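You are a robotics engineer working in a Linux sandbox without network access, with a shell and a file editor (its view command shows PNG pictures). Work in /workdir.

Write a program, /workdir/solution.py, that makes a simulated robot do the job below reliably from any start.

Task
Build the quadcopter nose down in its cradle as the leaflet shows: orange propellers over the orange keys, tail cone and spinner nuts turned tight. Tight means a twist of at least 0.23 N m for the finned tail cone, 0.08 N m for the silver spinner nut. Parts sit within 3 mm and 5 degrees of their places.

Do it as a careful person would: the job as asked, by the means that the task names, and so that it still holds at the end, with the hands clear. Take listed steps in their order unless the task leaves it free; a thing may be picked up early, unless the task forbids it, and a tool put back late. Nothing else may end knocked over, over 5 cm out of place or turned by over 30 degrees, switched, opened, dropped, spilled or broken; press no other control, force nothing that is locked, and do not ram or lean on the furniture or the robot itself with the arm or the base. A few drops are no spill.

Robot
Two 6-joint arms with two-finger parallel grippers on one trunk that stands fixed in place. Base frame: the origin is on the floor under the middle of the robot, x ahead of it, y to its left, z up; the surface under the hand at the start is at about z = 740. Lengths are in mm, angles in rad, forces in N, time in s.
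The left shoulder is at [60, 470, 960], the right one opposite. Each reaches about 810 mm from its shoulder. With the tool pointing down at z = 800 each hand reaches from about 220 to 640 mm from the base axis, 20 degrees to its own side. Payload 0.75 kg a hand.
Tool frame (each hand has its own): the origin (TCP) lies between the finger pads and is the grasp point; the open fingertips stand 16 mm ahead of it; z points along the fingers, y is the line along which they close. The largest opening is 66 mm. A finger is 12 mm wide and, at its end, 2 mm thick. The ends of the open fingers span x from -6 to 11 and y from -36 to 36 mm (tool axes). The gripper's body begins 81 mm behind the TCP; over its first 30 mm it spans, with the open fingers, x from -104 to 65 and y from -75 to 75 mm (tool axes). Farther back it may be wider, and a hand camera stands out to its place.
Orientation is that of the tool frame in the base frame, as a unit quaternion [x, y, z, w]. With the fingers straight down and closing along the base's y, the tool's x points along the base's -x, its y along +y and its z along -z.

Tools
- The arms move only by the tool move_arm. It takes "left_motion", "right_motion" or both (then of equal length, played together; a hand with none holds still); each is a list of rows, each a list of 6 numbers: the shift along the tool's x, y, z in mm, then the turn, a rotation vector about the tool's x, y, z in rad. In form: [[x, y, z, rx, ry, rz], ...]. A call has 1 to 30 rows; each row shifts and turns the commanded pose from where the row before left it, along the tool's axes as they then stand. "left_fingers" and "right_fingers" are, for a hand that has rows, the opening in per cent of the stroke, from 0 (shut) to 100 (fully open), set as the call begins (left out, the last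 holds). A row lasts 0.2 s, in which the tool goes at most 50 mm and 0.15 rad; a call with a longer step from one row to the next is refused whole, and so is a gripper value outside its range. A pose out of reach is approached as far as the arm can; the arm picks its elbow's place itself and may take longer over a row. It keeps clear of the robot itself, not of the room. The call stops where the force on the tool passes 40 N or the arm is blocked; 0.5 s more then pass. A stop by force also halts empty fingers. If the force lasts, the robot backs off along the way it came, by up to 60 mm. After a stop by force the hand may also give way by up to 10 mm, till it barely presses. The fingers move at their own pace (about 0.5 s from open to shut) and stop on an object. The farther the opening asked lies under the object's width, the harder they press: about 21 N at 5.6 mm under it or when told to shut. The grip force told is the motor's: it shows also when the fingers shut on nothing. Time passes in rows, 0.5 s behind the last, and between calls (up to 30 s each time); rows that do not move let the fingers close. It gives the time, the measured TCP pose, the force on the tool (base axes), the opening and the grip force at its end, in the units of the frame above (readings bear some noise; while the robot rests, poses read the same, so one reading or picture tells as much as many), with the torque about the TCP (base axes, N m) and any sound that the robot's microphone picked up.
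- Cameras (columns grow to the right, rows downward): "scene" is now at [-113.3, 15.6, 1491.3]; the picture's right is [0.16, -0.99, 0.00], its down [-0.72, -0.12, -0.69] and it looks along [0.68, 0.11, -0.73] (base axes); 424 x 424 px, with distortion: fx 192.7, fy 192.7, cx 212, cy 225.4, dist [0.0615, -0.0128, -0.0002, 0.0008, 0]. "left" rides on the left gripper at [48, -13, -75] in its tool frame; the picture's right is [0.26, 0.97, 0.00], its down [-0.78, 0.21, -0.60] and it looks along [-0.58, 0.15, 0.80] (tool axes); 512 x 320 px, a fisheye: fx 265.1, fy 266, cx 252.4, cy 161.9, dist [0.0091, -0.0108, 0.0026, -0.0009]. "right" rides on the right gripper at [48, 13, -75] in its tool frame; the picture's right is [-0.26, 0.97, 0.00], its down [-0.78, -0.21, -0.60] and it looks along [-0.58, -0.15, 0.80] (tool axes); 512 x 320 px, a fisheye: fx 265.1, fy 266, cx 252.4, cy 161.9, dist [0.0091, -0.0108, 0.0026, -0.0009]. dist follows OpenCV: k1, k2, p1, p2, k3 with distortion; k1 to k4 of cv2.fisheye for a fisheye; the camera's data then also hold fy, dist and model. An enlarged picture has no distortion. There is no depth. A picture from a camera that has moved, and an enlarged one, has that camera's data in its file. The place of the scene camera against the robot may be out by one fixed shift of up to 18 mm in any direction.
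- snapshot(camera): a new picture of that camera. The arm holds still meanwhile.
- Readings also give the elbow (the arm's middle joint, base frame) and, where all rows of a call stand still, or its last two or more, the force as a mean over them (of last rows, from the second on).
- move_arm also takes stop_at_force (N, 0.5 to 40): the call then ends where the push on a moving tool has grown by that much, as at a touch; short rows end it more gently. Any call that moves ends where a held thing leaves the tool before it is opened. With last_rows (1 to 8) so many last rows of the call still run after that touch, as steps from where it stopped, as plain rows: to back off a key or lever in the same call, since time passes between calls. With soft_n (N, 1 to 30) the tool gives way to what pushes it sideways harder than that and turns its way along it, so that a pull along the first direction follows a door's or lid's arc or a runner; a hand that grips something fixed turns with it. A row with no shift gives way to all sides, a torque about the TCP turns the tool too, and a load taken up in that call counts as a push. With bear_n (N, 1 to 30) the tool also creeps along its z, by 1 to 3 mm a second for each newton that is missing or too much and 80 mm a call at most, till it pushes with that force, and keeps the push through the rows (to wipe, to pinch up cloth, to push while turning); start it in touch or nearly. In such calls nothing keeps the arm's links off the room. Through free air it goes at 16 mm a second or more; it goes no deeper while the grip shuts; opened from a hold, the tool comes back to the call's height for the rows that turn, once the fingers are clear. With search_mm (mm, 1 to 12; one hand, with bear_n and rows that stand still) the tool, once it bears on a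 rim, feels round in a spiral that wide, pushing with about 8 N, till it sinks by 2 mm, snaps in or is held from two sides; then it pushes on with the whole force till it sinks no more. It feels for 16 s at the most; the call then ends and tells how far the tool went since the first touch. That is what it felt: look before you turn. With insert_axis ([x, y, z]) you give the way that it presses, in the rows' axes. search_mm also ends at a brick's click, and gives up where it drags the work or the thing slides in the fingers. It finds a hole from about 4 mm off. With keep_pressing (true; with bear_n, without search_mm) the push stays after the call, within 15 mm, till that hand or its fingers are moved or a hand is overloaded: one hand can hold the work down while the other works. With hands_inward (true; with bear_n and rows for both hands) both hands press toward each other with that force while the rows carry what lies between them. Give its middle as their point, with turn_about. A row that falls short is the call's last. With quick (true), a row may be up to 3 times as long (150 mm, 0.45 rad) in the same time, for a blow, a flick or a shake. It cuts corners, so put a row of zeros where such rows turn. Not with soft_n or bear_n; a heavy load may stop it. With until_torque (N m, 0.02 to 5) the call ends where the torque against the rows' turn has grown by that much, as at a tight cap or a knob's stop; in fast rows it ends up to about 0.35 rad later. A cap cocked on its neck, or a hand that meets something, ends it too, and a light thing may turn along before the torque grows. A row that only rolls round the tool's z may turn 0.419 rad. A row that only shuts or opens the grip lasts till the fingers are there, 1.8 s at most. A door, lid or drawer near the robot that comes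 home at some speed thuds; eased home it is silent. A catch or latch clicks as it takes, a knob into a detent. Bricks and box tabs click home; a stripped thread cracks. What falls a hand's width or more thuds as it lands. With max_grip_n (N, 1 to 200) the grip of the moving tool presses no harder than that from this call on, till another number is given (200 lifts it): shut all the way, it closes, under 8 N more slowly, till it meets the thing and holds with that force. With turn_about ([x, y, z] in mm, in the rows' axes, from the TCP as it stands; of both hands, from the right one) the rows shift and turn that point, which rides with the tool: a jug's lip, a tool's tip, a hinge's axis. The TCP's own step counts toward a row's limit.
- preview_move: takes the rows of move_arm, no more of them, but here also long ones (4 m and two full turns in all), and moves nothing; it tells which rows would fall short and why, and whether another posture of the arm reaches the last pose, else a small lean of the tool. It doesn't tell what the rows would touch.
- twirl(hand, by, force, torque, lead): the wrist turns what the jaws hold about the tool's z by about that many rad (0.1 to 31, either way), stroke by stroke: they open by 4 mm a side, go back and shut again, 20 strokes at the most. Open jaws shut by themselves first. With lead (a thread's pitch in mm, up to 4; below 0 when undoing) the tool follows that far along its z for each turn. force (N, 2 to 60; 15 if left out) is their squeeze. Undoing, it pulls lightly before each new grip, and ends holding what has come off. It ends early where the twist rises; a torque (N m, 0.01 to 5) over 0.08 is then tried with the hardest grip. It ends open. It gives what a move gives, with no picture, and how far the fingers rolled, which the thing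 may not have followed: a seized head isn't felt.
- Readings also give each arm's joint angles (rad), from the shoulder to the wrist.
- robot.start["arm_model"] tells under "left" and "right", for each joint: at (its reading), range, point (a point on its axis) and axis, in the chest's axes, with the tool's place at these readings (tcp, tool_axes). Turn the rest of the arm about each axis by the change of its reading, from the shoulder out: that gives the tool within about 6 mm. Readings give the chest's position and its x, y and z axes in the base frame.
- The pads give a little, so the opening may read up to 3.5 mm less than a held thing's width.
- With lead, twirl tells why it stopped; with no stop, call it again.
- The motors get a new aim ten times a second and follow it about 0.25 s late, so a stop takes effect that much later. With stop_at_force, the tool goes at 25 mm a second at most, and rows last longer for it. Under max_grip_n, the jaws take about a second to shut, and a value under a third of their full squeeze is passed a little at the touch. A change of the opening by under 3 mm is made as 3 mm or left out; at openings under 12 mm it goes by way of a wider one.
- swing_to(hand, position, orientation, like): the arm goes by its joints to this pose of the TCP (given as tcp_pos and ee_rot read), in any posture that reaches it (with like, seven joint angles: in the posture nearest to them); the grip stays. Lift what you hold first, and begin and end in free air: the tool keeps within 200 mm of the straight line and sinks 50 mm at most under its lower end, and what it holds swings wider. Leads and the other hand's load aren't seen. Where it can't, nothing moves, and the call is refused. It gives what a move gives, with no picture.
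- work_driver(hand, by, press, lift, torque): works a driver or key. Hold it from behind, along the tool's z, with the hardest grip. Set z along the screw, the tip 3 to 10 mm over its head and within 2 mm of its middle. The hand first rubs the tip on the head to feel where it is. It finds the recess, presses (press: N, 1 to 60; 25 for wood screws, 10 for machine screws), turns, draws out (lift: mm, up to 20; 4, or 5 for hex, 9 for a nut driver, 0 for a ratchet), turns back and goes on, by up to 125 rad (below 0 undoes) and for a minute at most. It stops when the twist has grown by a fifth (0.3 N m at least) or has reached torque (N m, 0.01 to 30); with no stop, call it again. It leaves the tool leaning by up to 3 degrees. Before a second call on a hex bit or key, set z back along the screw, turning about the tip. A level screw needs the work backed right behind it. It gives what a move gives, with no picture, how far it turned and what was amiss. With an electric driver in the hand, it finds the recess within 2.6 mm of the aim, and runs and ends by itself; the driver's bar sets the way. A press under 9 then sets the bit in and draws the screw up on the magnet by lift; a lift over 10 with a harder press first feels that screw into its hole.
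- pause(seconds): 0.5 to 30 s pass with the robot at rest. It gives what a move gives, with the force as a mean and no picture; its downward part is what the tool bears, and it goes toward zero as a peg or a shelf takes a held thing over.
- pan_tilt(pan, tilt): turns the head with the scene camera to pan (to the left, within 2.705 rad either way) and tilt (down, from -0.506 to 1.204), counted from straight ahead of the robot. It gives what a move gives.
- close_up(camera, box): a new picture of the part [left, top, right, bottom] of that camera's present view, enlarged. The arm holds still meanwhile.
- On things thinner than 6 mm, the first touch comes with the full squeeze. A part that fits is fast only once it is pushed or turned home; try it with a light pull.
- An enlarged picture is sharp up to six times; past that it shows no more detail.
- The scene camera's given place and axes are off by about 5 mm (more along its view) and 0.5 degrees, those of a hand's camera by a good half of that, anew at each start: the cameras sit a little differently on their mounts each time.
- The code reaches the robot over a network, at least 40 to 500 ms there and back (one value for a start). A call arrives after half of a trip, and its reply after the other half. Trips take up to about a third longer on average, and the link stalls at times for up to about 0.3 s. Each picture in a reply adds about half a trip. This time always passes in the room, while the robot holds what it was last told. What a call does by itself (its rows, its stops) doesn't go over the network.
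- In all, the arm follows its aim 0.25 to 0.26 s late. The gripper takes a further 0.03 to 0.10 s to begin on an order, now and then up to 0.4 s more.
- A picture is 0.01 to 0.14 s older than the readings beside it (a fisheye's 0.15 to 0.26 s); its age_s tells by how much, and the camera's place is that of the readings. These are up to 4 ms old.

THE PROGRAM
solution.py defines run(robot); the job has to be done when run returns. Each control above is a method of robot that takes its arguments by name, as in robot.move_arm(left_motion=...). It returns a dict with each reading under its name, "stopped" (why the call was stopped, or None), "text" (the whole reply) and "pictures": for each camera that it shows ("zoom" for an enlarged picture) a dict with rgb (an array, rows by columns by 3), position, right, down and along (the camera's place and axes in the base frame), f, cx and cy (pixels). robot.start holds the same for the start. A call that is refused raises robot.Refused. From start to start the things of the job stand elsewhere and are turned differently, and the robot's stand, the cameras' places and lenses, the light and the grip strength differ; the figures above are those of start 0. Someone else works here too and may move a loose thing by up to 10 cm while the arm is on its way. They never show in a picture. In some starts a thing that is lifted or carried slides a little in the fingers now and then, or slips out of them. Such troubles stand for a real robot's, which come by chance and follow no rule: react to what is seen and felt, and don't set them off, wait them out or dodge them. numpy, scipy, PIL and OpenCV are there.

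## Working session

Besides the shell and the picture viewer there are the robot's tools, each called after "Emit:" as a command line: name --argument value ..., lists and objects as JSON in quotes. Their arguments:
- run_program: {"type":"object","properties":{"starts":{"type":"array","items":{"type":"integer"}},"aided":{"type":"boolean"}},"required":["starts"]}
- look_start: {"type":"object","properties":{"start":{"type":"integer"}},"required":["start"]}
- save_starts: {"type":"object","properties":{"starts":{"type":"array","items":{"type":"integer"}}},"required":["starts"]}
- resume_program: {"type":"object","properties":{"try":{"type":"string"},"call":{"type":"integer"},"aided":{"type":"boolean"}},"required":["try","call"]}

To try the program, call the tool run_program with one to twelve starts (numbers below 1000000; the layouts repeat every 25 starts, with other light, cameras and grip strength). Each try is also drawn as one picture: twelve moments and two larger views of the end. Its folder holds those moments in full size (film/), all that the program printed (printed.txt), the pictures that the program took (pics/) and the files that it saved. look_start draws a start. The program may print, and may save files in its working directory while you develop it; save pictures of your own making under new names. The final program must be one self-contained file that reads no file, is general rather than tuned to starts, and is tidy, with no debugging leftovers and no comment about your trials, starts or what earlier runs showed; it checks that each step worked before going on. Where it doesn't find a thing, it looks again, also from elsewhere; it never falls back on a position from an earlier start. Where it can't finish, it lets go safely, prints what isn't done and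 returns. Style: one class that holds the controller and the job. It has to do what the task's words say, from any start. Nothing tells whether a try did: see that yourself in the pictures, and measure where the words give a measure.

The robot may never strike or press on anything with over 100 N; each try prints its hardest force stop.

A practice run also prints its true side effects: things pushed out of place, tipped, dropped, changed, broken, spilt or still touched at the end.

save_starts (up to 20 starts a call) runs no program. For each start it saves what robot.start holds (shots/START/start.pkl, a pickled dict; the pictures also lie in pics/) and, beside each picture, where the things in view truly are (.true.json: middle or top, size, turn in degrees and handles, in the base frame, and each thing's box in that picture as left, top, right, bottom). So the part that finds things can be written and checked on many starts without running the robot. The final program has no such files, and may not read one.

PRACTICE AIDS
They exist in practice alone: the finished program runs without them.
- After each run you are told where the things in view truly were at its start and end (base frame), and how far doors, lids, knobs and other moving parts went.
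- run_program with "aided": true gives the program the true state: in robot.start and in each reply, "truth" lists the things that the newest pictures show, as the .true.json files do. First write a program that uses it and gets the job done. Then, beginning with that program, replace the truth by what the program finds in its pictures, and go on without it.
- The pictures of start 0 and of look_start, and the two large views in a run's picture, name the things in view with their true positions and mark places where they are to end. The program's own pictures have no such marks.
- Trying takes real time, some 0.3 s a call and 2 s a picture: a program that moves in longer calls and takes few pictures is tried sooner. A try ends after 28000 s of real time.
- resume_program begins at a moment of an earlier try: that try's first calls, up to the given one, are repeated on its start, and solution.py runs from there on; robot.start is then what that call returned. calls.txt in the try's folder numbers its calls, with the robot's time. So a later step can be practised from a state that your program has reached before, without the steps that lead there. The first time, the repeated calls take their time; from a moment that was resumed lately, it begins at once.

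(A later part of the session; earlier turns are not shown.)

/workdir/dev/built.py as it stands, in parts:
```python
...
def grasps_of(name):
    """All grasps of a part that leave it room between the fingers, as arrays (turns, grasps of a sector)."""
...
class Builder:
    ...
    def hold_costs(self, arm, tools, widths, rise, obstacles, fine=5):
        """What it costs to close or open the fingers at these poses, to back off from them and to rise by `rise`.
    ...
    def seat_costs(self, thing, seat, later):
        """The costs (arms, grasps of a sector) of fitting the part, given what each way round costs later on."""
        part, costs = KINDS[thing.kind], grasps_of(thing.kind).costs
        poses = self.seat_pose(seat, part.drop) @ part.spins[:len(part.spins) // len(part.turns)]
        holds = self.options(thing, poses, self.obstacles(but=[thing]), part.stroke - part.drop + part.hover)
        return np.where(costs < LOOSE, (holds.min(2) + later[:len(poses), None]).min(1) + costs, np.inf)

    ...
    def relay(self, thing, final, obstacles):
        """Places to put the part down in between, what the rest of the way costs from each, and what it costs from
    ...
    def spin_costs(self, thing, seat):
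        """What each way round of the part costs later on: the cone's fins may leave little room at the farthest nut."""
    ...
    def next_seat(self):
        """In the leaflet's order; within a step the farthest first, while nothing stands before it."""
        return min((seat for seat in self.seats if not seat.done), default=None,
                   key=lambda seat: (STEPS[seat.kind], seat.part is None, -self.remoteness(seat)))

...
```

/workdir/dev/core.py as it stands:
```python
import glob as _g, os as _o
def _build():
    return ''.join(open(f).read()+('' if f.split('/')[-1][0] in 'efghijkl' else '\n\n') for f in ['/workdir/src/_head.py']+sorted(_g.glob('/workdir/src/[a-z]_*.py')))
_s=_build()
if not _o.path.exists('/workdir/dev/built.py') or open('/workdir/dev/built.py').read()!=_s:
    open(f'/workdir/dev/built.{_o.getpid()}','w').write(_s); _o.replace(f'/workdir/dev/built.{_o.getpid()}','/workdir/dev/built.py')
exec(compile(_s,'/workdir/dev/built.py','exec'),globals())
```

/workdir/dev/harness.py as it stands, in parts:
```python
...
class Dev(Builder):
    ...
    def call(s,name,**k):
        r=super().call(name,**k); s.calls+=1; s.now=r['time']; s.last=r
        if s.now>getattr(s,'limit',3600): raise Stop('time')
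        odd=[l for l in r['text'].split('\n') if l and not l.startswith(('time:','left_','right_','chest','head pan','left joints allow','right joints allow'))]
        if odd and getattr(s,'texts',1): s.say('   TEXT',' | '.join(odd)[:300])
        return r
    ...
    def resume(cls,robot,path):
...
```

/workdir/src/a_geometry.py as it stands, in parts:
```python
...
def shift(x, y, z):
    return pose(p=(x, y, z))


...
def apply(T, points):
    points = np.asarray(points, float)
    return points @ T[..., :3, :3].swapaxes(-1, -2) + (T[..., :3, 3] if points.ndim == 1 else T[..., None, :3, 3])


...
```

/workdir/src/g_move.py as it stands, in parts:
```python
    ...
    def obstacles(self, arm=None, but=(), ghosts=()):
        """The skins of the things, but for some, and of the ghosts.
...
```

View /workdir/v/a.png

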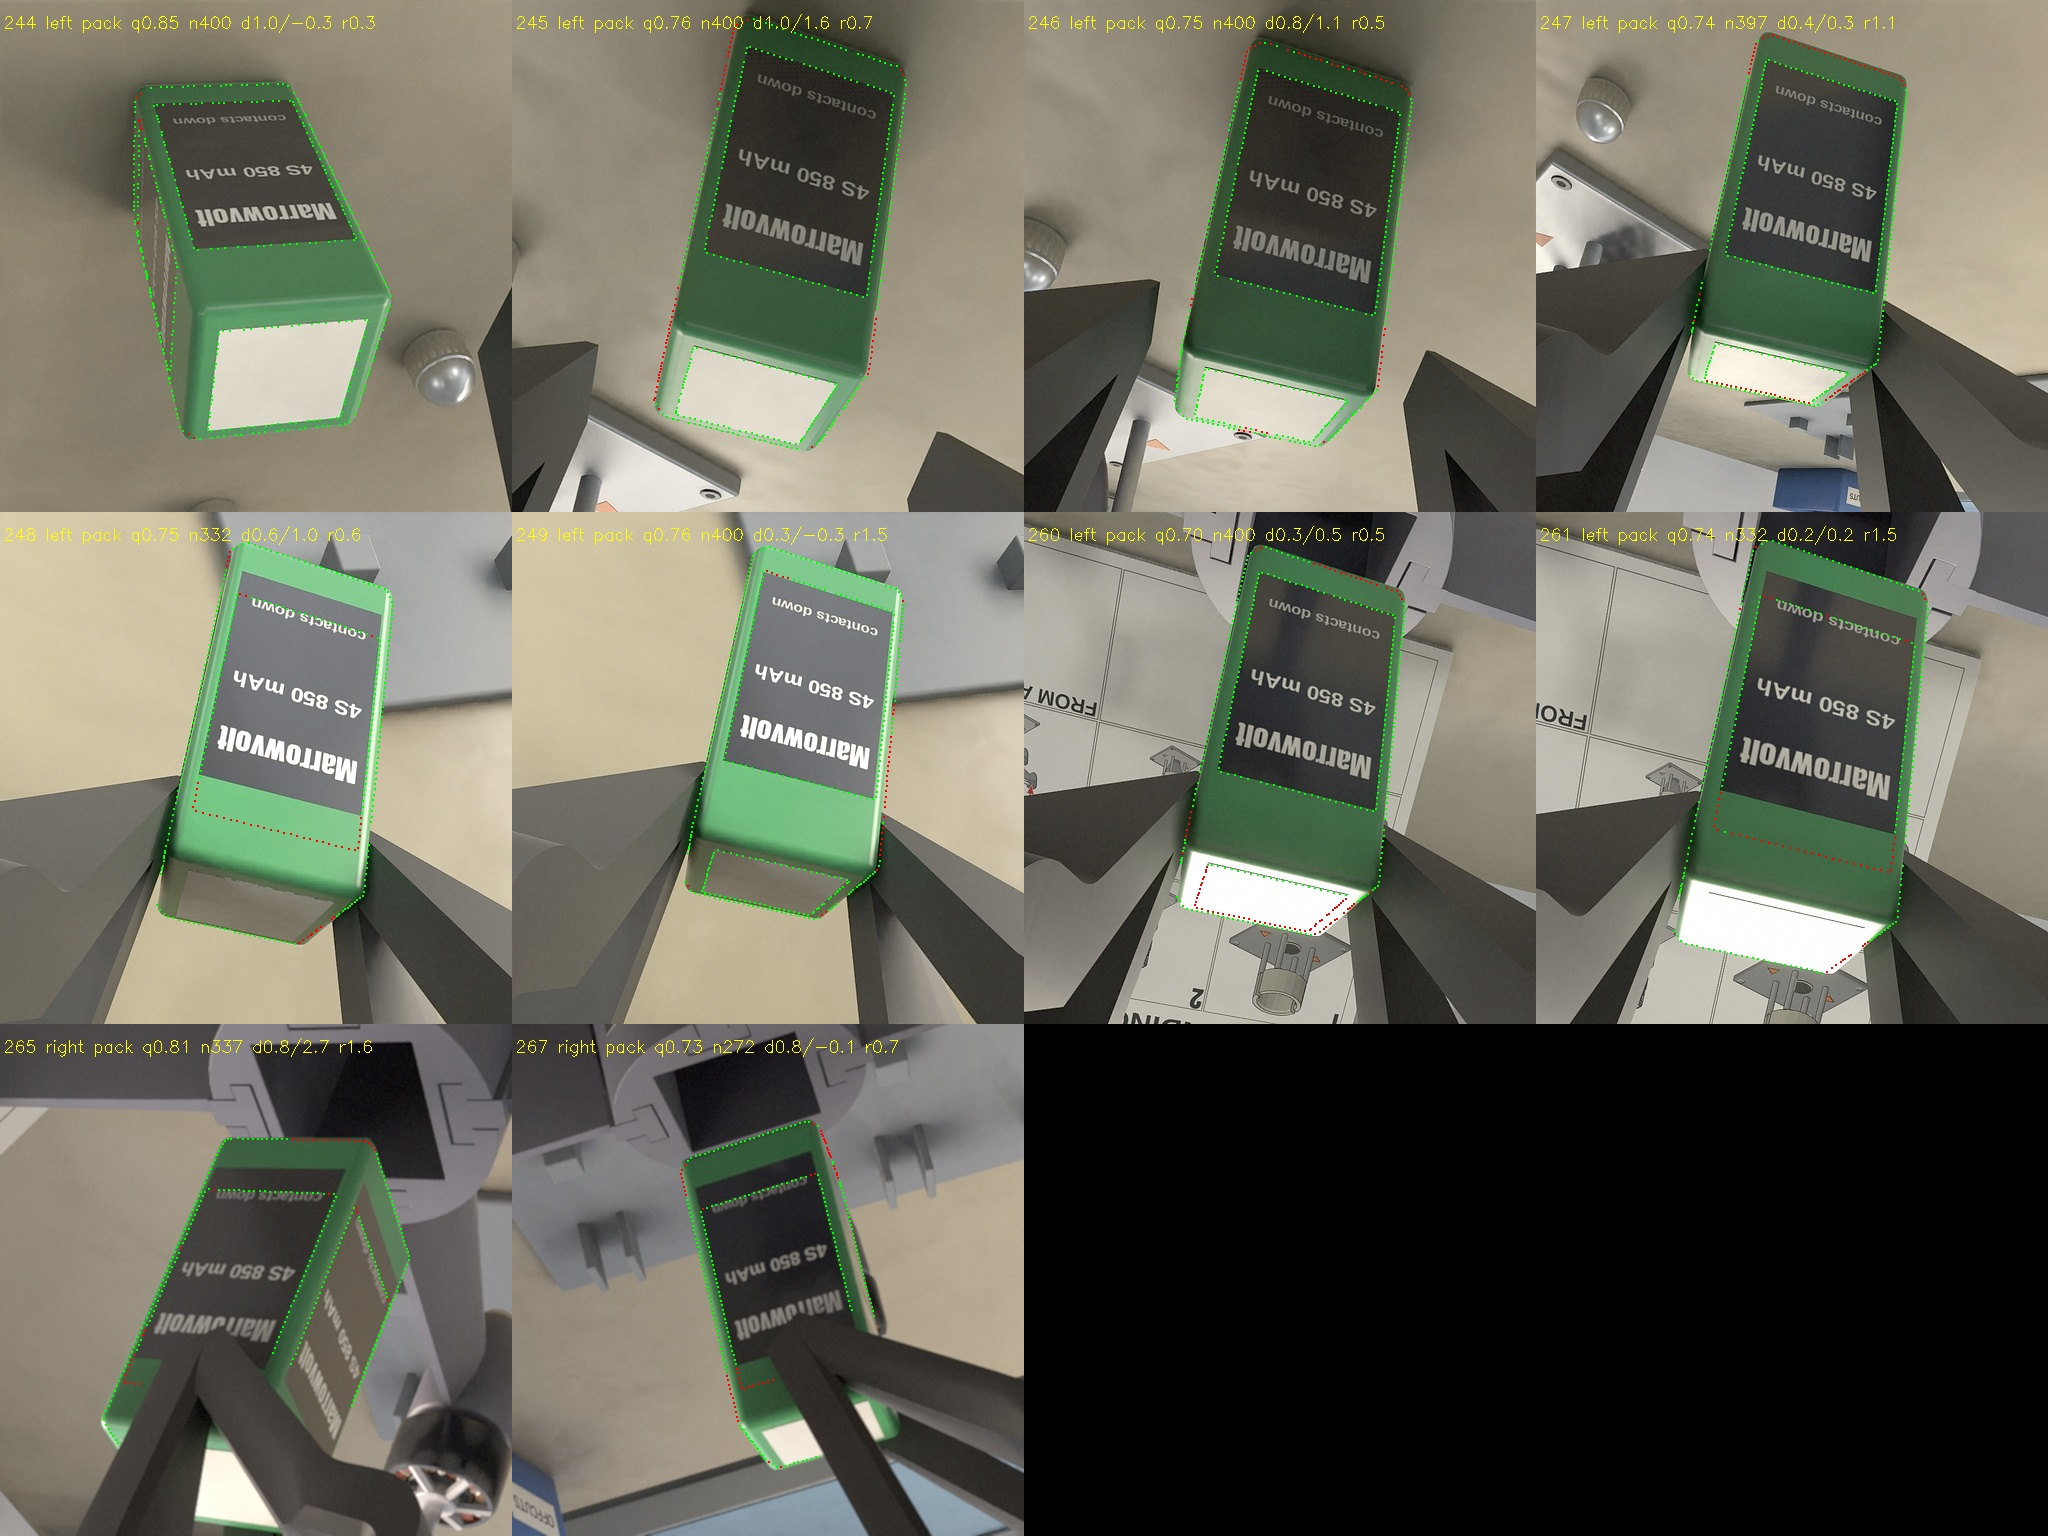

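```bash
cd /workdir; awk '/SEAT .* cone/{f=1} f' runs/050_start18/log.txt | grep -v "CHECKPOINT" | grep -v " fit " | cut -c1-200 | head -100
```

```text
[1133s cpu111 c885] SEAT 15 cone [538.05  45.96 923.  ]
[1133s cpu115 c885] spin costs [9.84 4.7  4.29 4.41 5.55 6.61]
[1142s cpu116 c887] pick_for cone [ inf 0.29] [0.19 0.3 ] [ inf 1.19]
[1159s cpu116 c895] grip cone width 55.5 54.9 [ 0.45  0.22  0.07 -0.59 -0.07  0.09]
[1161s cpu116 c897] fetch right 1.5177509819534254 False
[1182s cpu118 c911] lined cone [ 4.92 -1.71 41.74] rot [-0.37 -0.03  0.27] [0.8, 1.8, -0.4] 54.9
[1187s cpu118 c919]    land cone [ 0.92 -0.03 17.94] rot [ 0.14 -0.27  0.28] [2.2, 2.0, 1.2] 54.9
[1190s cpu118 c921]    land cone [-0.06 -0.68 22.57] rot [-0.14  0.05  0.36] [3.7, 3.1, 0.2] 54.9
[1193s cpu118 c924]    lower left -4.2 lag 0.0
[1193s cpu119 c929] sunk cone [ 0.65 -0.12  7.98] rot [0.22 0.24 0.17] [4.4, 3.7, 0.4] 54.9
[1200s cpu119 c935]    lower left 1.3 lag 7.7
[1200s cpu119 c940] sunk cone [ 0.4  -0.72  3.97] rot [-0.96  0.2   0.06] [4.3, 2.2, 5.1] 54.9
[1223s cpu121 c953] gauge True cone [0.02 0.27 2.36] rot [  0.02  -0.03 -39.44]
[1228s cpu122 c954]   NO ROUTE left [ 0.82  0.45  1.4  -0.46  0.6   0.67] strain 0.12294266225982736 room [25.    1.87]
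[1228s cpu123 c954]   NO ROUTE left [ 0.82  0.45  1.4  -0.46  0.6   0.67] strain 0.12294266225982736 room [25.    1.87]
[1242s cpu125 c961] grip cone width 55.5 53.0 [-1.62 -0.45 -0.3   0.13 -0.4   0.21]
[1245s cpu125 c965]    twist 40.8 behind -0.6 [0.23, -0.23, 0.27] 53.0
[1247s cpu125 c967]    twist 43.7 behind -0.7 [-0.03, -0.21, 0.32] 53.0
[1248s cpu125 c969]    twist 46.6 behind -0.7 [0.1, -0.05, 0.29] 53.0
[1250s cpu125 c971]    twist 49.4 behind -0.6 [-0.03, -0.18, 0.26] 53.0
[1251s cpu126 c973]    twist 52.3 behind 0.9 [0.07, 0.03, 0.66] 53.3
[1253s cpu126 c975]    twist 55.2 behind 3.7 [0.2, -0.31, 0.91] 53.6
[1271s cpu127 c990] gauge True cone [ 0.44 -0.06  0.5 ] rot [ 0.07 -0.11  0.18]
[1271s cpu127 c990] SEAT 11 white propeller [644.28  42.78 938.98]
[1281s cpu129 c994] pick_for white propeller [ inf 0.19] [1.1  3.83] [  inf 12.67]
[1300s cpu129 c1004] grip white propeller width 13.7 11.2 [-0.51  0.39 -0.11 -0.2  -0.53 -0.05]
[1302s cpu129 c1006] fetch right inf False
[1302s cpu129 c1006]   swap inf relay inf
[1302s cpu129 c1006] fetch right inf False
[1302s cpu130 c1006]   swap inf relay inf
[1302s cpu130 c1006] fetch right inf False
[1302s cpu130 c1006]   swap inf relay inf
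[1302s cpu130 c1006] fetch right inf False
[1302s cpu130 c1006]   swap inf relay inf
[1302s cpu130 c1006] fetch right inf False
[1302s cpu130 c1006]   swap inf relay inf
[1302s cpu130 c1006] fetch right inf False
[1302s cpu130 c1006]   swap inf relay inf
[1302s cpu130 c1006] fetch right inf False
[1302s cpu130 c1006]   swap inf relay inf
[1302s cpu130 c1006] fetch right inf False
[1302s cpu130 c1006]   swap inf relay inf
[1302s cpu130 c1006] SETBACK RuntimeError('no way is found to hold the white propeller for its seat') fetch:2192 < fit:2345 < install:2706 < install:81 < advance:2786
[1307s cpu131 c1015] SEAT 11 white propeller [644.19  42.72 938.95]
[1307s cpu131 c1015] fetch right inf False
[1307s cpu132 c1015]   swap inf relay inf
[1307s cpu132 c1015] fetch right inf False
[1307s cpu132 c1015]   swap inf relay inf
[1307s cpu132 c1015] fetch right inf False
[1307s cpu132 c1015]   swap inf relay inf
[1307s cpu132 c1015] fetch right inf False
[1307s cpu132 c1015]   swap inf relay inf
[1307s cpu132 c1015] fetch right inf False
[1307s cpu133 c1015]   swap inf relay inf
[1307s cpu133 c1015] fetch right inf False
[1307s cpu133 c1015]   swap inf relay inf
[1307s cpu133 c1015] fetch right inf False
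[1307s cpu133 c1015]   swap inf relay inf
[1307s cpu133 c1015] fetch right inf False
[1307s cpu133 c1015]   swap inf relay inf
[1307s cpu133 c1015] SETBACK RuntimeError('no way is found to hold the white propeller for its seat') fetch:2192 < fit:2345 < install:2706 < install:81 < advance:2786
[1307s cpu133 c1023] SEAT 11 white propeller [644.19  42.72 938.96]
[1307s cpu133 c1023] fetch right inf False
[1307s cpu135 c1023]   swap inf relay inf
[1307s cpu135 c1023] fetch right inf False
[1307s cpu135 c1023]   swap inf relay inf
[1307s cpu135 c1023] fetch right inf False
[1307s cpu135 c1023]   swap inf relay inf
[1307s cpu135 c1023] fetch right inf False
[1307s cpu135 c1023]   swap inf relay inf
[1307s cpu135 c1023] fetch right inf False
[1307s cpu135 c1023]   swap inf relay inf
[1307s cpu135 c1023] fetch right inf False
[1307s cpu135 c1023]   swap inf relay inf
[1307s cpu135 c1023] fetch right inf False
[1307s cpu135 c1023]   swap inf relay inf
[1307s cpu135 c1023] fetch right inf False
[1307s cpu136 c1023]   swap inf relay inf
[1307s cpu136 c1023] SETBACK RuntimeError('no way is found to hold the white propeller for its seat') fetch:2192 < fit:2345 < install:2706 < install:81 < advance:2786
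[1307s cpu136 c1031] SEAT 11 white propeller [644.19  42.73 938.96]
[1307s cpu136 c1031] fetch right inf False
[1307s cpu137 c1031]   swap inf relay inf
[1307s cpu137 c1031] fetch right inf False
[1307s cpu137 c1031]   swap inf relay inf
[1307s cpu137 c1031] fetch right inf False
[1307s cpu138 c1031]   swap inf relay inf
[1307s cpu138 c1031] fetch right inf False
[1307s cpu138 c1031]   swap inf relay inf
[1307s cpu138 c1031] fetch right inf False
[1307s cpu138 c1031]   swap inf relay inf
[1307s cpu138 c1031] fetch right inf False
[1307s cpu138 c1031]   swap inf relay inf
[1307s cpu138 c1031] fetch right inf False
[1307s cpu138 c1031]   swap inf relay inf
[1307s cpu138 c1031] fetch right inf False
[1307s cpu138 c1031]   swap inf relay inf
[1307s cpu138 c1031] SETBACK RuntimeError('no way is found to hold the white propeller for its seat') fetch:2192 < fit:2345 < install:2706 < install:81 < advance:2786
[1307s cpu138 c1039] SEAT 11 white propeller [644.19  42.73 938.96]
[1307s cpu138 c1039] fetch right inf False
[1307s cpu140 c1039]   swap inf relay inf
```

```bash
cd /workdir/dev; cat > t50.py <<'E'
from harness import *
b=Dev.resume(None,'/workdir/runs/050_start18/ck_t5.pkl'); b.setbacks=0
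arm=[a for a in b.arms if a.held][0]; th=arm.held; seat=b.next_seat()
g=inv(th.pose); print(arm.hand,'grasp',g, 'tip',apply(g,[(PAD_X,0,16),(PAD_X-4.9,0,16),(PAD_X+4.9,0,16)]), arm.grip_width)
later=b.spin_costs(th,seat); final=b.seat_costs(th,seat,later); print(final.min(1),np.isfinite(final).sum(1))
G=grasps_of(th.kind)
for s in (0,1):
  for i in np.flatnonzero(np.isfinite(final[s])): print(s,i,G.poses[0,i,:3,2],G.poses[0,i,:3,3],final[s,i].round(1))
r=b.relay(th,final,b.obstacles(but=[th])); print(len(r.places),np.sort(r.onward)[:10], np.isfinite(r.costs).sum(1))
for up in (0,1,2,3,5):
  c=b.hold_costs(arm,shift(0,0,up)@r.places@g,round(arm.grip_width),LIFT,b.obstacles(but=[th]),1); print(up,np.isfinite(c).sum(),np.sort(c+r.onward)[:4])
E
python3 t50.py; grep -n "SETBACK" -B12 ../runs/050_start18/log.txt | grep -v " fit \|CHECKP" | head -50 | cut -c1-210
```

```text
right grasp [[ -0.37   0.07   0.93 -10.67]
 [  0.03   1.    -0.06   0.64]
 [ -0.93   0.    -0.37  14.3 ]
 [  0.     0.     0.     1.  ]] tip [[ 3.   -0.3   5.48]
 [ 4.81 -0.43 10.03]
 [ 1.19 -0.17  0.93]] 11.2
[1.1  3.79] [26  3]
0 14 [ 0.97  0.   -0.26] [-11.75   0.     9.76] 1.3
0 15 [ 0.92  0.   -0.38] [-10.82   0.    11.24] 1.4
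0 16 [ 0.87  0.   -0.5 ] [-9.71  0.   12.58] 1.1
0 17 [ 0.79  0.   -0.61] [-8.43  0.   13.77] 1.1
0 18 [ 0.71  0.   -0.71] [-7.    0.   14.78] 9.3
0 31 [-0.79  0.   -0.61] [12.2   0.    8.85] 1.1
0 32 [-0.87  0.   -0.5 ] [12.81  0.    7.22] 2.5
0 33 [-0.92  0.   -0.38] [13.2   0.    5.51] 1.2
0 34 [-0.97  0.   -0.26] [13.36  0.    3.77] 1.6
0 75 [ 0.98  0.   -0.2 ] [-12.15   0.    11.58] 8.1
0 76 [ 0.97  0.   -0.26] [-11.75   0.    12.36] 2.3
0 77 [ 0.95  0.   -0.32] [-11.31   0.    13.11] 2.2
0 78 [ 0.92  0.   -0.38] [-10.82   0.    13.84] 2.5
0 79 [ 0.9   0.   -0.44] [-10.29   0.    14.53] 2.2
0 80 [ 0.87  0.   -0.5 ] [-9.71  0.   15.18] 2.2
0 81 [ 0.83  0.   -0.56] [-9.09  0.   15.8 ] 2.0
0 82 [ 0.79  0.   -0.61] [-8.43  0.   16.37] 2.2
0 83 [ 0.75  0.   -0.66] [-7.73  0.   16.9 ] 9.8
0 84 [ 0.71  0.   -0.71] [-7.    0.   17.38] 10.5
0 110 [-0.79  0.   -0.61] [12.2   0.   11.45] 2.3
0 111 [-0.83  0.   -0.56] [12.53  0.   10.64] 2.8
0 112 [-0.87  0.   -0.5 ] [12.81  0.    9.82] 3.7
0 113 [-0.9   0.   -0.44] [13.03  0.    8.97] 3.2
0 114 [-0.92  0.   -0.38] [13.2   0.    8.11] 2.3
0 115 [-0.95  0.   -0.32] [13.31  0.    7.24] 2.3
0 116 [-0.97  0.   -0.26] [13.36  0.    6.37] 2.3
1 15 [ 0.92  0.   -0.38] [-10.82   0.    11.24] 7.7
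1 77 [ 0.95  0.   -0.32] [-11.31   0.    13.11] 8.4
1 78 [ 0.92  0.   -0.38] [-10.82   0.    13.84] 3.8
86 [12.33 12.34 12.36 12.39 12.4  12.46 12.46 12.48 12.49 12.5 ] [32 45]
0 0 [inf inf inf inf]
1 0 [inf inf inf inf]
2 0 [inf inf inf inf]
3 0 [inf inf inf inf]
5 0 [inf inf inf inf]
50-[131s cpu29 c72] fetch right inf False
51-[131s cpu29 c72]   swap 1.1757418342764945 relay inf
55-[145s cpu30 c78]    oriented fuselage True
57-[153s cpu30 c81]    oriented fuselage True
59-[158s cpu31 c83]    oriented fuselage True
61:[170s cpu31 c86] SETBACK RuntimeError('the fuselage is not where it was') grip:2019 < hand_over:2121 < fetch:2191 < fit:2345 < install:2706 < install:81 < advance:2786
--
318-[544s cpu60 c399] lined wing [-0.56 -1.15 55.1 ] rot [ 1.13  1.82 -0.  ] [2.5, -0.6, 0.3] 8.6
319:[544s cpu60 c399] SETBACK RuntimeError('the left arm does not reach') slide:1840 < land:2275 < enter:2298 < fit:2347 < install:2706 < install:81 < advance:2786
--
397-[685s cpu70 c512] gauge True wing [-0.21  0.36  0.23] rot [ 0.01  0.7  -0.01]
399-[685s cpu70 c512] SEAT 4 wing [434.54  47.26 924.55]
401-[691s cpu73 c514] pick_for wing [2.79  inf] [1.23 1.76] [10.83   inf]
404-[705s cpu74 c521] grip wing width 28.8 28.6 [-0.36  0.3   0.78  0.66  0.33 -0.14]
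405-[707s cpu74 c522]    TEXT stopped in row 5 (left hand): the held thing left the tool; the commanded pose is now the measured one
406:[708s cpu74 c523] SETBACK RuntimeError('the left arm was stopped: stopped in row 5 (left hand): the held thing left the tool; the commanded pose is now the measured one') send:1686 < follow:1697 < follow:37
--
513-[894s cpu93 c682]    oriented pack True
514-[894s cpu93 c682] pick_for pack [0.1  0.23] [0.31 7.3 ] [0.91 8.02]
516-[899s cpu93 c684]    oriented pack True
518-[901s cpu93 c686]    oriented pack True
519-[904s cpu93 c688] grip pack width 30.4 29.1 [-1.23  0.72 -0.31  0.16 -0.13 -0.16]
521-[906s cpu93 c690]    oriented pack True
522-[906s cpu93 c690] fetch left 0.29832830580996905 False
523-[909s cpu93 c691]    TEXT heard: thud | stopped in row 6 (left hand): the held thing left the tool; the commanded pose is now the measured one
524:[910s cpu93 c692] SETBACK RuntimeError('the left arm was stopped: stopped in row 6 (left hand): the held thing left the tool; the commanded pose is now the measured one') send:1686 < follow:1697 < follow:37
--
787-[1302s cpu130 c1006] fetch right inf False
788-[1302s cpu130 c1006]   swap inf relay inf
789-[1302s cpu130 c1006] fetch right inf False
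790-[1302s cpu130 c1006]   swap inf relay inf
791-[1302s cpu130 c1006] fetch right inf False
792-[1302s cpu130 c1006]   swap inf relay inf
793-[1302s cpu130 c1006] fetch right inf False
794-[1302s cpu130 c1006]   swap inf relay inf
795-[1302s cpu130 c1006] fetch right inf False
796-[1302s cpu130 c1006]   swap inf relay inf
797-[1302s cpu130 c1006] fetch right inf False
798-[1302s cpu130 c1006]   swap inf relay inf
799:[1302s cpu130 c1006] SETBACK RuntimeError('no way is found to hold the white propeller for its seat') fetch:2192 < fit:2345 < install:2706 < install:81 < advance:2786
--
813-[1307s cpu132 c1015] fetch right inf False
814-[1307s cpu132 c1015]   swap inf relay inf
815-[1307s cpu132 c1015] fetch right inf False
816-[1307s cpu132 c1015]   swap inf relay inf
817-[1307s cpu132 c1015] fetch right inf False
818-[1307s cpu133 c1015]   swap inf relay inf
819-[1307s cpu133 c1015] fetch right inf False
820-[1307s cpu133 c1015]   swap inf relay inf
821-[1307s cpu133 c1015] fetch right inf False
```

```bash
cd /workdir; awk '/SEAT .* nut/{f=1} f' runs/050_start17/log.txt | grep -v "CHECKPOINT" | grep -v " fit \|  stroke \|  mark " | cut -c1-250 | head -120
```

```text
[969s cpu99 c850] SEAT 12 nut [546.43  55.04 949.86]
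[982s cpu100 c855] SETBACK RuntimeError('the nut is not where it was') pick_for:2140 < fetch:2178 < fit:2345 < install:2706 < install:81 < advance:2786
[997s cpu101 c864]   scan 450 
[997s cpu102 c866]   scan 451 ~nut 0.30
[1001s cpu103 c869]   scan 453 
[1001s cpu104 c871]   scan 454 nut 0.70
[1006s cpu104 c873] SEAT 12 nut [546.44  55.05 949.86]
[1008s cpu105 c875] pick_for nut [ inf 0.27] [0.17 0.43] [ inf 1.96]
[1022s cpu105 c884] grip nut width 16 14.4 [ 0.55  0.4   0.53 -0.11 -0.32  0.08]
[1023s cpu106 c886] fetch right 0.9919710818287704 False
[1040s cpu107 c896] lined nut [-1.15 -4.91 28.54] rot [ 0.79 -0.07  2.28] [-0.6, -1.4, -0.3] 14.4
[1046s cpu107 c904]    land nut [-1.64  0.17 11.71] rot [ 0.1  -0.38  0.25] [-3.5, -3.5, -1.3] 14.4
[1048s cpu107 c906]    land nut [ 0.4  -0.3  12.92] rot [-0.16 -0.23 -0.11] [6.8, 5.9, -0.1] 14.4
[1052s cpu107 c910]    lower left 2.6 lag 6.7
[1052s cpu108 c915] sunk nut [-0.87  0.74  4.87] rot [-0.11  0.25 -0.73] [6.0, 5.7, 2.3] 14.1
[1061s cpu108 c919]    TEXT stops so far: 1, the hardest at 46 N | stopped in row 4 (right hand): the force on the tool passed its limit at 46 N (the readings are from after the stop); the commanded pose is now the measured one
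[1062s cpu108 c920]    TEXT stops so far: 1, the hardest at 46 N
[1062s cpu108 c920] SETBACK RuntimeError('the right arm was stopped: stopped in row 4 (right hand): the force on the tool passed its limit at 46 N (the readings are from after the stop); the commanded pose is now the measured one') send:1686 < follow
[1063s cpu108 c921]    TEXT stops so far: 2, the hardest at 50 N | stopped in row 3 (right hand): the force on the tool passed its limit at 50 N (the readings are from after the stop); the commanded pose is now the measured one
[1064s cpu108 c922]    TEXT stops so far: 2, the hardest at 50 N
[1065s cpu108 c923]    TEXT stops so far: 3, the hardest at 52 N | stopped in row 3 (right hand): the force on the tool passed its limit at 52 N (the readings are from after the stop); the commanded pose is now the measured one
[1066s cpu108 c924]    TEXT stops so far: 3, the hardest at 52 N
[1066s cpu108 c924] SETBACK RuntimeError('the right arm was stopped: stopped in row 3 (right hand): the force on the tool passed its limit at 52 N (the readings are from after the stop); the commanded pose is now the measured one') send:1686 < follow
[1067s cpu108 c925]    TEXT stops so far: 4, the hardest at 53 N | stopped in row 3 (right hand): the force on the tool passed its limit at 53 N (the readings are from after the stop); the commanded pose is now the measured one
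[1068s cpu108 c926]    TEXT stops so far: 4, the hardest at 53 N
[1070s cpu108 c927]    TEXT stops so far: 5, the hardest at 63 N | stopped in row 3 (right hand): the force on the tool passed its limit at 63 N (the readings are from after the stop); the commanded pose is now the measured one
[1070s cpu108 c928]    TEXT stops so far: 5, the hardest at 63 N
[1070s cpu108 c928] SETBACK RuntimeError('the right arm was stopped: stopped in row 3 (right hand): the force on the tool passed its limit at 63 N (the readings are from after the stop); the commanded pose is now the measured one') send:1686 < follow
[1072s cpu108 c929]    TEXT stops so far: 6, the hardest at 63 N | stopped in row 3 (right hand): the force on the tool passed its limit at 58 N (the readings are from after the stop); the commanded pose is now the measured one
[1072s cpu108 c930]    TEXT stops so far: 6, the hardest at 63 N
[1074s cpu108 c931]    TEXT stops so far: 7, the hardest at 63 N | stopped in row 3 (right hand): the force on the tool passed its limit at 49 N (the readings are from after the stop); the commanded pose is now the measured one
[1074s cpu108 c932]    TEXT stops so far: 7, the hardest at 63 N
[1074s cpu108 c932] SETBACK RuntimeError('the right arm was stopped: stopped in row 3 (right hand): the force on the tool passed its limit at 49 N (the readings are from after the stop); the commanded pose is now the measured one') send:1686 < follow
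[1076s cpu108 c933]    TEXT stops so far: 8, the hardest at 63 N | stopped in row 3 (right hand): the force on the tool passed its limit at 54 N (the readings are from after the stop); the commanded pose is now the measured one
[1076s cpu108 c934]    TEXT stops so far: 8, the hardest at 63 N
[1082s cpu108 c935]    TEXT stops so far: 8, the hardest at 63 N
[1082s cpu108 c938] SEAT 12 nut [547.13  54.35 948.64]
[1087s cpu108 c939]    TEXT stops so far: 8, the hardest at 63 N
[1091s cpu109 c942]    TEXT stops so far: 8, the hardest at 63 N
[1091s cpu109 c944] gauge True nut [-0.36 -0.04  5.34] rot [-0.08  0.62  0.71]
[1091s cpu109 c944] arc left (-30, 0, 0) [132.5  55.   95. ] 6.246927210536095 0.6379438082036465
[1096s cpu109 c945]    TEXT stops so far: 8, the hardest at 63 N
[1099s cpu109 c946]    TEXT stops so far: 8, the hardest at 63 N
[1101s cpu110 c949]    TEXT stops so far: 8, the hardest at 63 N
[1103s cpu110 c950]    TEXT stops so far: 8, the hardest at 63 N
[1105s cpu110 c953]    TEXT stops so far: 8, the hardest at 63 N
[1106s cpu110 c954]    TEXT stops so far: 8, the hardest at 63 N
[1106s cpu110 c955]    TEXT stops so far: 8, the hardest at 63 N
[1110s cpu110 c956]    TEXT stops so far: 8, the hardest at 63 N
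[1114s cpu110 c957]    TEXT stops so far: 8, the hardest at 63 N
[1115s cpu110 c958]    TEXT stops so far: 8, the hardest at 63 N
[1119s cpu110 c959]    TEXT stops so far: 8, the hardest at 63 N
[1122s cpu110 c960]    TEXT stops so far: 8, the hardest at 63 N
[1123s cpu110 c961]    TEXT stops so far: 8, the hardest at 63 N
[1124s cpu110 c962]    TEXT stops so far: 8, the hardest at 63 N
[1125s cpu110 c963]    TEXT stops so far: 8, the hardest at 63 N
[1129s cpu110 c964]    TEXT stops so far: 8, the hardest at 63 N
[1132s cpu110 c965]    TEXT stops so far: 8, the hardest at 63 N
[1134s cpu110 c968]    TEXT stops so far: 8, the hardest at 63 N
[1135s cpu110 c969]    TEXT stops so far: 8, the hardest at 63 N
[1136s cpu110 c970]    TEXT stops so far: 8, the hardest at 63 N
[1139s cpu110 c971]    TEXT stops so far: 8, the hardest at 63 N
[1143s cpu110 c972]    TEXT stops so far: 8, the hardest at 63 N
[1144s cpu110 c973]    TEXT stops so far: 8, the hardest at 63 N
[1145s cpu110 c974]    TEXT stops so far: 8, the hardest at 63 N
[1148s cpu110 c975]    TEXT stops so far: 8, the hardest at 63 N
[1152s cpu110 c976]    TEXT stops so far: 8, the hardest at 63 N
[1153s cpu110 c977]    TEXT stops so far: 8, the hardest at 63 N
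[1157s cpu110 c978]    TEXT stops so far: 8, the hardest at 63 N
[1160s cpu110 c979]    TEXT stops so far: 8, the hardest at 63 N
[1162s cpu111 c982]    TEXT stops so far: 8, the hardest at 63 N
[1166s cpu111 c983]    TEXT stops so far: 8, the hardest at 63 N
[1169s cpu111 c984]    TEXT stops so far: 8, the hardest at 63 N
[1173s cpu111 c985]    TEXT stops so far: 8, the hardest at 63 N
[1176s cpu111 c986]    TEXT stops so far: 8, the hardest at 63 N
[1180s cpu111 c987]    TEXT stops so far: 8, the hardest at 63 N
[1184s cpu111 c988]    TEXT stops so far: 8, the hardest at 63 N
[1188s cpu111 c991]    TEXT stops so far: 8, the hardest at 63 N
[1192s cpu111 c992]    TEXT stops so far: 8, the hardest at 63 N
[1193s cpu111 c993]    TEXT stops so far: 8, the hardest at 63 N
[1197s cpu111 c994]    TEXT stops so far: 8, the hardest at 63 N
[1200s cpu111 c995]    TEXT stops so far: 8, the hardest at 63 N
[1204s cpu111 c996]    TEXT stops so far: 8, the hardest at 63 N
[1208s cpu111 c997]    TEXT stops so far: 8, the hardest at 63 N
[1209s cpu111 c1000]    TEXT stops so far: 8, the hardest at 63 N
[1213s cpu111 c1001]    TEXT stops so far: 8, the hardest at 63 N
[1217s cpu111 c1002]    TEXT stops so far: 8, the hardest at 63 N
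[1220s cpu111 c1003]    TEXT stops so far: 8, the hardest at 63 N
[1224s cpu111 c1004]    TEXT stops so far: 8, the hardest at 63 N
[1228s cpu111 c1005]    TEXT stops so far: 8, the hardest at 63 N
[1232s cpu111 c1006]    TEXT stops so far: 8, the hardest at 63 N
[1236s cpu111 c1009]    TEXT stops so far: 8, the hardest at 63 N
[1240s cpu111 c1010]    TEXT stops so far: 8, the hardest at 63 N
[1243s cpu111 c1011]    TEXT stops so far: 8, the hardest at 63 N
[1247s cpu111 c1012]    TEXT stops so far: 8, the hardest at 63 N
[1248s cpu111 c1013]    TEXT stops so far: 8, the hardest at 63 N
[1252s cpu111 c1014]    TEXT stops so far: 8, the hardest at 63 N
[1255s cpu111 c1015]    TEXT stops so far: 8, the hardest at 63 N
[1256s cpu111 c1016]    TEXT stops so far: 8, the hardest at 63 N
[1258s cpu112 c1019]    TEXT stops so far: 8, the hardest at 63 N
[1258s cpu112 c1020]    TEXT stops so far: 8, the hardest at 63 N
[1262s cpu112 c1021]    TEXT stops so far: 8, the hardest at 63 N
[1266s cpu112 c1022]    TEXT stops so far: 8, the hardest at 63 N
[1270s cpu112 c1023]    TEXT stops so far: 8, the hardest at 63 N
[1273s cpu112 c1024]    TEXT stops so far: 8, the hardest at 63 N
[1277s cpu112 c1025]    TEXT stops so far: 8, the hardest at 63 N
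[1281s cpu112 c1026]    TEXT stops so far: 8, the hardest at 63 N
[1285s cpu112 c1029]    TEXT stops so far: 8, the hardest at 63 N
[1289s cpu112 c1030]    TEXT stops so far: 8, the hardest at 63 N
[1290s cpu112 c1031]    TEXT stops so far: 8, the hardest at 63 N
[1290s cpu112 c1032]    TEXT stops so far: 8, the hardest at 63 N
[1294s cpu112 c1033]    TEXT stops so far: 8, the hardest at 63 N
[1298s cpu112 c1034]    TEXT stops so far: 8, the hardest at 63 N
[1302s cpu112 c1035]    TEXT stops so far: 8, the hardest at 63 N
[1306s cpu112 c1036]    TEXT stops so far: 8, the hardest at 63 N
[1310s cpu112 c1039]    TEXT stops so far: 8, the hardest at 63 N
[1314s cpu112 c1040]    TEXT stops so far: 8, the hardest at 63 N
[1317s cpu112 c1041]    TEXT stops so far: 8, the hardest at 63 N
[1321s cpu112 c1042]    TEXT stops so far: 8, the hardest at 63 N
[1325s cpu112 c1043]    TEXT stops so far: 8, the hardest at 63 N
```

```bash
cd /workdir; sed -i "s/'left joints allow','right joints allow'))\]/'left joints allow','right joints allow')) and not l.startswith('stops so far')]/" dev/harness.py; grep "c91[4-9]\]\|c92[0-9]\]\|c93[0-8]\]" runs/050_start17/log.txt | grep -v "TEXT\|CHECK" | cut -c1-330 | sed 's/the right arm was stopped: stopped in //; s/(the readings.*one//' ; sed -n '913,938p' runs/050_start17/calls.txt | cut -c1-260; awk '/SEAT .* nut/{f=1} f' runs/050_start17/log.txt | grep -v "CHECKPOINT" | grep -v " fit \|  stroke \|  mark \|TEXT stops so far: 8, the hardest at 63 N$" | tail -n +36 | cut -c1-200 | head -75
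```

```text
[1052s cpu108 c915]   fit 474 scene wing q0.83 n63 d0.5/-0.2 r0.1
[1052s cpu108 c915] sunk nut [-0.87  0.74  4.87] rot [-0.11  0.25 -0.73] [6.0, 5.7, 2.3] 14.1
[1062s cpu108 c920] SETBACK RuntimeError('row 4 (right hand): the force on the tool passed its limit at 46 N ') send:1686 < follow:1697 < follow:37 < slide:1841 < back_off:2065 < fit:2353 < install:2706 < insta
[1066s cpu108 c924] SETBACK RuntimeError('row 3 (right hand): the force on the tool passed its limit at 52 N ') send:1686 < follow:1697 < follow:37 < travel:1830 < <genexpr>:1866 < park:1866 < recover:2745
[1070s cpu108 c928] SETBACK RuntimeError('row 3 (right hand): the force on the tool passed its limit at 63 N ') send:1686 < follow:1697 < follow:37 < travel:1830 < <genexpr>:1866 < park:1866 < recover:2745
[1074s cpu108 c932] SETBACK RuntimeError('row 3 (right hand): the force on the tool passed its limit at 49 N ') send:1686 < follow:1697 < follow:37 < travel:1830 < <genexpr>:1866 < park:1866 < recover:2745
[1082s cpu108 c936]   fit 475 scene nut q0.75 n36 d0.5/3.5 r0.4
[1082s cpu108 c937]   fit 476 scene nut q0.77 n32 d0.8/6.4 r0.3
[1082s cpu108 c938]   fit 477 scene nut q0.71 n35 d0.3/4.1 r0.3
[1082s cpu108 c938] SEAT 12 nut [547.13  54.35 948.64]
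913 1053.0 s close_up
914 1053.2 s close_up
915 1053.4 s close_up
916 1057.6 s move_arm
917 1059.0 s move_arm
918 1060.0 s move_arm
919 1061.3 s move_arm
920 1062.1 s swing_to
921 1063.3 s move_arm
922 1064.2 s swing_to
923 1065.3 s move_arm
924 1066.1 s swing_to
925 1067.3 s move_arm
926 1068.1 s swing_to
927 1069.6 s move_arm
928 1070.5 s swing_to
929 1071.7 s move_arm
930 1072.5 s swing_to
931 1073.6 s move_arm
932 1074.5 s swing_to
933 1075.6 s move_arm
934 1076.5 s swing_to
935 1081.9 s move_arm
936 1082.0 s close_up
937 1082.2 s close_up
938 1082.5 s close_up
[1091s cpu109 c944] gauge True nut [-0.36 -0.04  5.34] rot [-0.08  0.62  0.71]
[1091s cpu109 c944] arc left (-30, 0, 0) [132.5  55.   95. ] 6.246927210536095 0.6379438082036465
[1389s cpu113 c1082] feel [0.2  0.15 0.01 0.04] idle [0.03 0.05 0.07 0.05]
[1399s cpu114 c1090] gauge True nut [0.05 0.19 0.04] rot [ 0.02 -0.41 -0.17]
[1399s cpu114 c1090] SEAT 9 nut [443.6  -50.63 948.98]
[1413s cpu115 c1094] pick_for nut [0.93 2.58] [0.16 0.05] [1.99 2.77]
[1427s cpu116 c1103] grip nut width 16 14.1 [-0.07 -0.53 -0.48 -0.43 -0.09 -0.08]
[1429s cpu116 c1105] fetch left 0.33793453918927324 False
[1448s cpu117 c1115] lined nut [-0.29 -1.41 32.29] rot [ 0.58  0.14 -0.1 ] [-2.0, 4.3, -1.1] 14.1
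[1452s cpu117 c1122]    land nut [-1.04  0.24 11.36] rot [0.06 0.11 0.06] [4.5, -7.6, 0.4] 14.1
[1455s cpu117 c1124]    land nut [-1.68 -0.27 12.34] rot [-0.18  0.2  -0.06] [3.8, -7.0, 1.6] 14.1
[1457s cpu117 c1126]    land nut [-1.72 -0.48 15.48] rot [-0.22  0.36 -0.08] [1.7, -4.1, 0.4] 14.1
[1459s cpu117 c1128]    land nut [-1.07 -0.34 10.12] rot [ 0.13 -0.22 -0.01] [4.2, -7.5, 1.3] 14.1
[1465s cpu117 c1134]    lower left 1.9 lag 7.7
[1465s cpu118 c1139] sunk nut [-0.1  -0.06  4.83] rot [-0.56  0.72 -0.53] [3.4, -7.4, 4.0] 14.1
[1496s cpu120 c1156] gauge True nut [-0.01 -0.12  4.36] rot [ -0.56   0.66 -12.72]
[1496s cpu120 c1156] arc right (-20, 0, 0) [380. 225. 300.] 18.89173066324368 2.2122106382420497
[1741s cpu122 c1239] feel [0.19 0.17 0.03 0.05] idle [0.03 0.06 0.06 0.06]
[1752s cpu123 c1247] gauge True nut [-0.2  -0.01  0.31] rot [-0.52 -0.03  0.08]
[1752s cpu123 c1247] SEAT 6 nut [336.93  53.16 950.82]
[1760s cpu124 c1251] pick_for nut [ inf 1.42] [0.01 0.05] [ inf 1.73]
[1772s cpu124 c1258] grip nut width 16 14.4 [ 0.64  0.03  1.26 -0.14  0.26 -0.02]
[1774s cpu124 c1260] fetch right 0.24543104952852055 False
[1786s cpu125 c1268] lined nut [ 4.1   0.49 30.98] rot [-0.62  0.66  0.31] [3.4, 7.5, 1.0] 14.4
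[1791s cpu125 c1275]    land nut [-0.14  0.07 12.69] rot [ 0.37  0.32 -0.1 ] [2.0, 4.1, 0.1] 14.4
[1795s cpu125 c1279]    lower left 4.4 lag 7.5
[1795s cpu126 c1284] sunk nut [-1.75  2.2   7.57] rot [0.76 1.59 0.62] [2.6, 5.7, 4.5] 14.4
[1802s cpu126 c1297]    land nut [-0.42  0.3  10.37] rot [0.32 0.2  0.09] [0.3, -1.1, -0.2] 14.4
[1806s cpu126 c1301]    lower left 3.1 lag 7.1
[1806s cpu127 c1306] sunk nut [-2.69  2.29  8.18] rot [-6.22 -2.25  0.57] [-0.1, 0.6, 8.4] 14.1
[1815s cpu127 c1318]    land nut [-1.77 -0.07 12.76] rot [ 0.18  0.38 -0.06] [0.2, 0.3, 2.5] 14.1
[1817s cpu127 c1320]    land nut [-1.38  0.41 14.44] rot [ 0.18  0.29 -0.21] [0.1, 1.0, 1.6] 14.1
[1819s cpu127 c1322]    land nut [ 0.04  0.17 11.52] rot [-0.04  0.12  0.02] [1.1, 2.8, 1.4] 14.1
[1823s cpu127 c1326]    lower left 4.9 lag 8.2
[1823s cpu128 c1330] sunk nut [-0.55  3.58  8.71] rot [0.26 1.75 2.  ] [0.1, 3.2, 7.8] 14.1
[1831s cpu128 c1341]    land nut [-1.1  -0.01 16.43] rot [ 0.14  0.46 -0.39] [2.2, 3.0, 0.9] 14.1
[1833s cpu128 c1343]    land nut [-0.29  0.04 12.53] rot [0.06 0.2  0.18] [0.7, 0.2, 0.5] 14.1
[1835s cpu128 c1345]    land nut [0.37 0.55 9.  ] rot [-0.18 -0.36  0.03] [-1.5, -3.1, 0.8] 14.1
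[1838s cpu129 c1348]    lower left 5.4 lag 7.4
[1838s cpu129 c1352] sunk nut [-0.48  2.31  8.97] rot [0.13 1.01 2.25] [-0.6, 1.1, 8.4] 14.1
[1845s cpu130 c1363]    land nut [ 0.73 -1.45 10.89] rot [0.23 0.12 0.06] [2.5, 3.7, 0.8] 14.1
[1849s cpu130 c1367]    lower left 3.9 lag 7.7
[1849s cpu130 c1371] sunk nut [-0.48 -0.57  6.6 ] rot [0.43 0.79 1.85] [0.9, 2.1, 5.2] 14.1
[1856s cpu131 c1382]    land nut [-0.43 -0.31 15.34] rot [ 0.48  0.28 -0.01] [0.1, 0.4, 0.0] 14.1
[1858s cpu131 c1384]    land nut [-0.62 -2.   12.22] rot [0.01 0.13 0.07] [1.4, 1.9, 0.3] 14.1
[1860s cpu131 c1386]    land nut [ 0.04 -0.69 11.87] rot [-0.23 -0.08 -0.12] [0.5, -0.4, 0.8] 14.1
[1864s cpu131 c1390]    lower left 3.0 lag 7.2
[1864s cpu131 c1394] sunk nut [-0.29 -0.41  6.17] rot [0.04 0.55 2.58] [-1.6, 0.9, 9.3] 14.1
[1871s cpu132 c1405]    land nut [ 0.36  1.14 13.46] rot [ 0.14  0.39 -0.18] [2.4, 4.6, 0.0] 14.1
[1873s cpu132 c1407]    land nut [ 1.41  0.86 12.18] rot [ 0.07 -0.28  0.16] [-0.4, -0.3, 1.4] 14.1
[1875s cpu132 c1409]    land nut [-0.46 -1.5  11.3 ] rot [-0.05  0.23  0.51] [0.2, -0.1, 1.1] 14.1
[1878s cpu132 c1411]    land nut [ 0.76 -0.35 10.42] rot [ 0.03 -0.1  -0.05] [1.5, 4.2, 0.0] 14.1
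[1882s cpu132 c1415]    lower left 4.3 lag 8.1
[1882s cpu133 c1419] sunk nut [-0.33 -0.93  6.91] rot [0.68 0.28 1.79] [0.6, 3.9, 4.8] 14.1
[1890s cpu134 c1430]    land nut [ 0.31  1.22 11.76] rot [ 0.07  0.13 -0.01] [-0.6, 0.6, 1.8] 14.1
[1892s cpu134 c1432]    land nut [-0.36  1.05 13.23] rot [ 0.07 -0.01  0.05] [0.1, -0.2, 1.2] 14.1
[1896s cpu134 c1436]    lower left 3.9 lag 6.8
[1896s cpu134 c1440] sunk nut [3.19 2.41 8.79] rot [-0.32  1.88  6.29] [-1.0, 2.0, 10.0] 14.1
[1904s cpu135 c1451]    land nut [ 0.48  0.92 12.77] rot [ 0.22  0.2  -0.14] [0.5, 0.2, 1.0] 14.1
[1906s cpu135 c1453]    land nut [ 0.37  0.46 13.45] rot [ 0.25  0.09 -0.14] [0.0, -1.9, 0.7] 14.1
[1910s cpu135 c1457]    lower left 3.9 lag 6.9
[1910s cpu136 c1461] sunk nut [-0.29 -0.92  7.02] rot [0.26 0.64 3.41] [-1.0, 2.0, 7.1] 14.1
[1917s cpu137 c1472]    land nut [ 0.32  1.35 11.18] rot [-0.03 -0.31 -0.01] [3.7, 5.5, -1.4] 14.1
[1919s cpu137 c1474]    land nut [ 0.89  0.69 11.07] rot [-0.06  0.08 -0.17] [3.9, 5.6, -1.6] 14.1
[1922s cpu137 c1476]    land nut [ 0.9   1.26 11.24] rot [-0.03 -0.17 -0.09] [0.3, -1.5, -0.3] 14.1
[1924s cpu137 c1478]    land nut [ 1.5   1.12 11.35] rot [0.08 0.13 0.1 ] [4.0, 6.5, -2.3] 14.1
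[1926s cpu137 c1480]    lower left 8.0 lag 7.3
[1926s cpu137 c1484] sunk nut [-0.3  -0.81  7.03] rot [ 2.05 -0.63  1.98] [3.9, 4.2, 1.2] 14.1
[1928s cpu137 c1489] SETBACK RuntimeError('the nut does not go in') enter:2306 < fit:2347 < install:2706 < install:81 < advance:2786
[1930s cpu137 c1490]    TEXT stops so far: 8, the hardest at 63 N | stopped in row 5 (right hand): the held thing left the tool; the commanded pose is now the measured one
[1940s cpu140 c1507]   scan 691 nut 0.52
[1950s cpu141 c1510]   scan 693 
[1950s cpu142 c1512]   scan 694 
[1958s cpu142 c1515]   scan 696 
[1958s cpu144 c1517]   scan 697 ~nut 0.35
```

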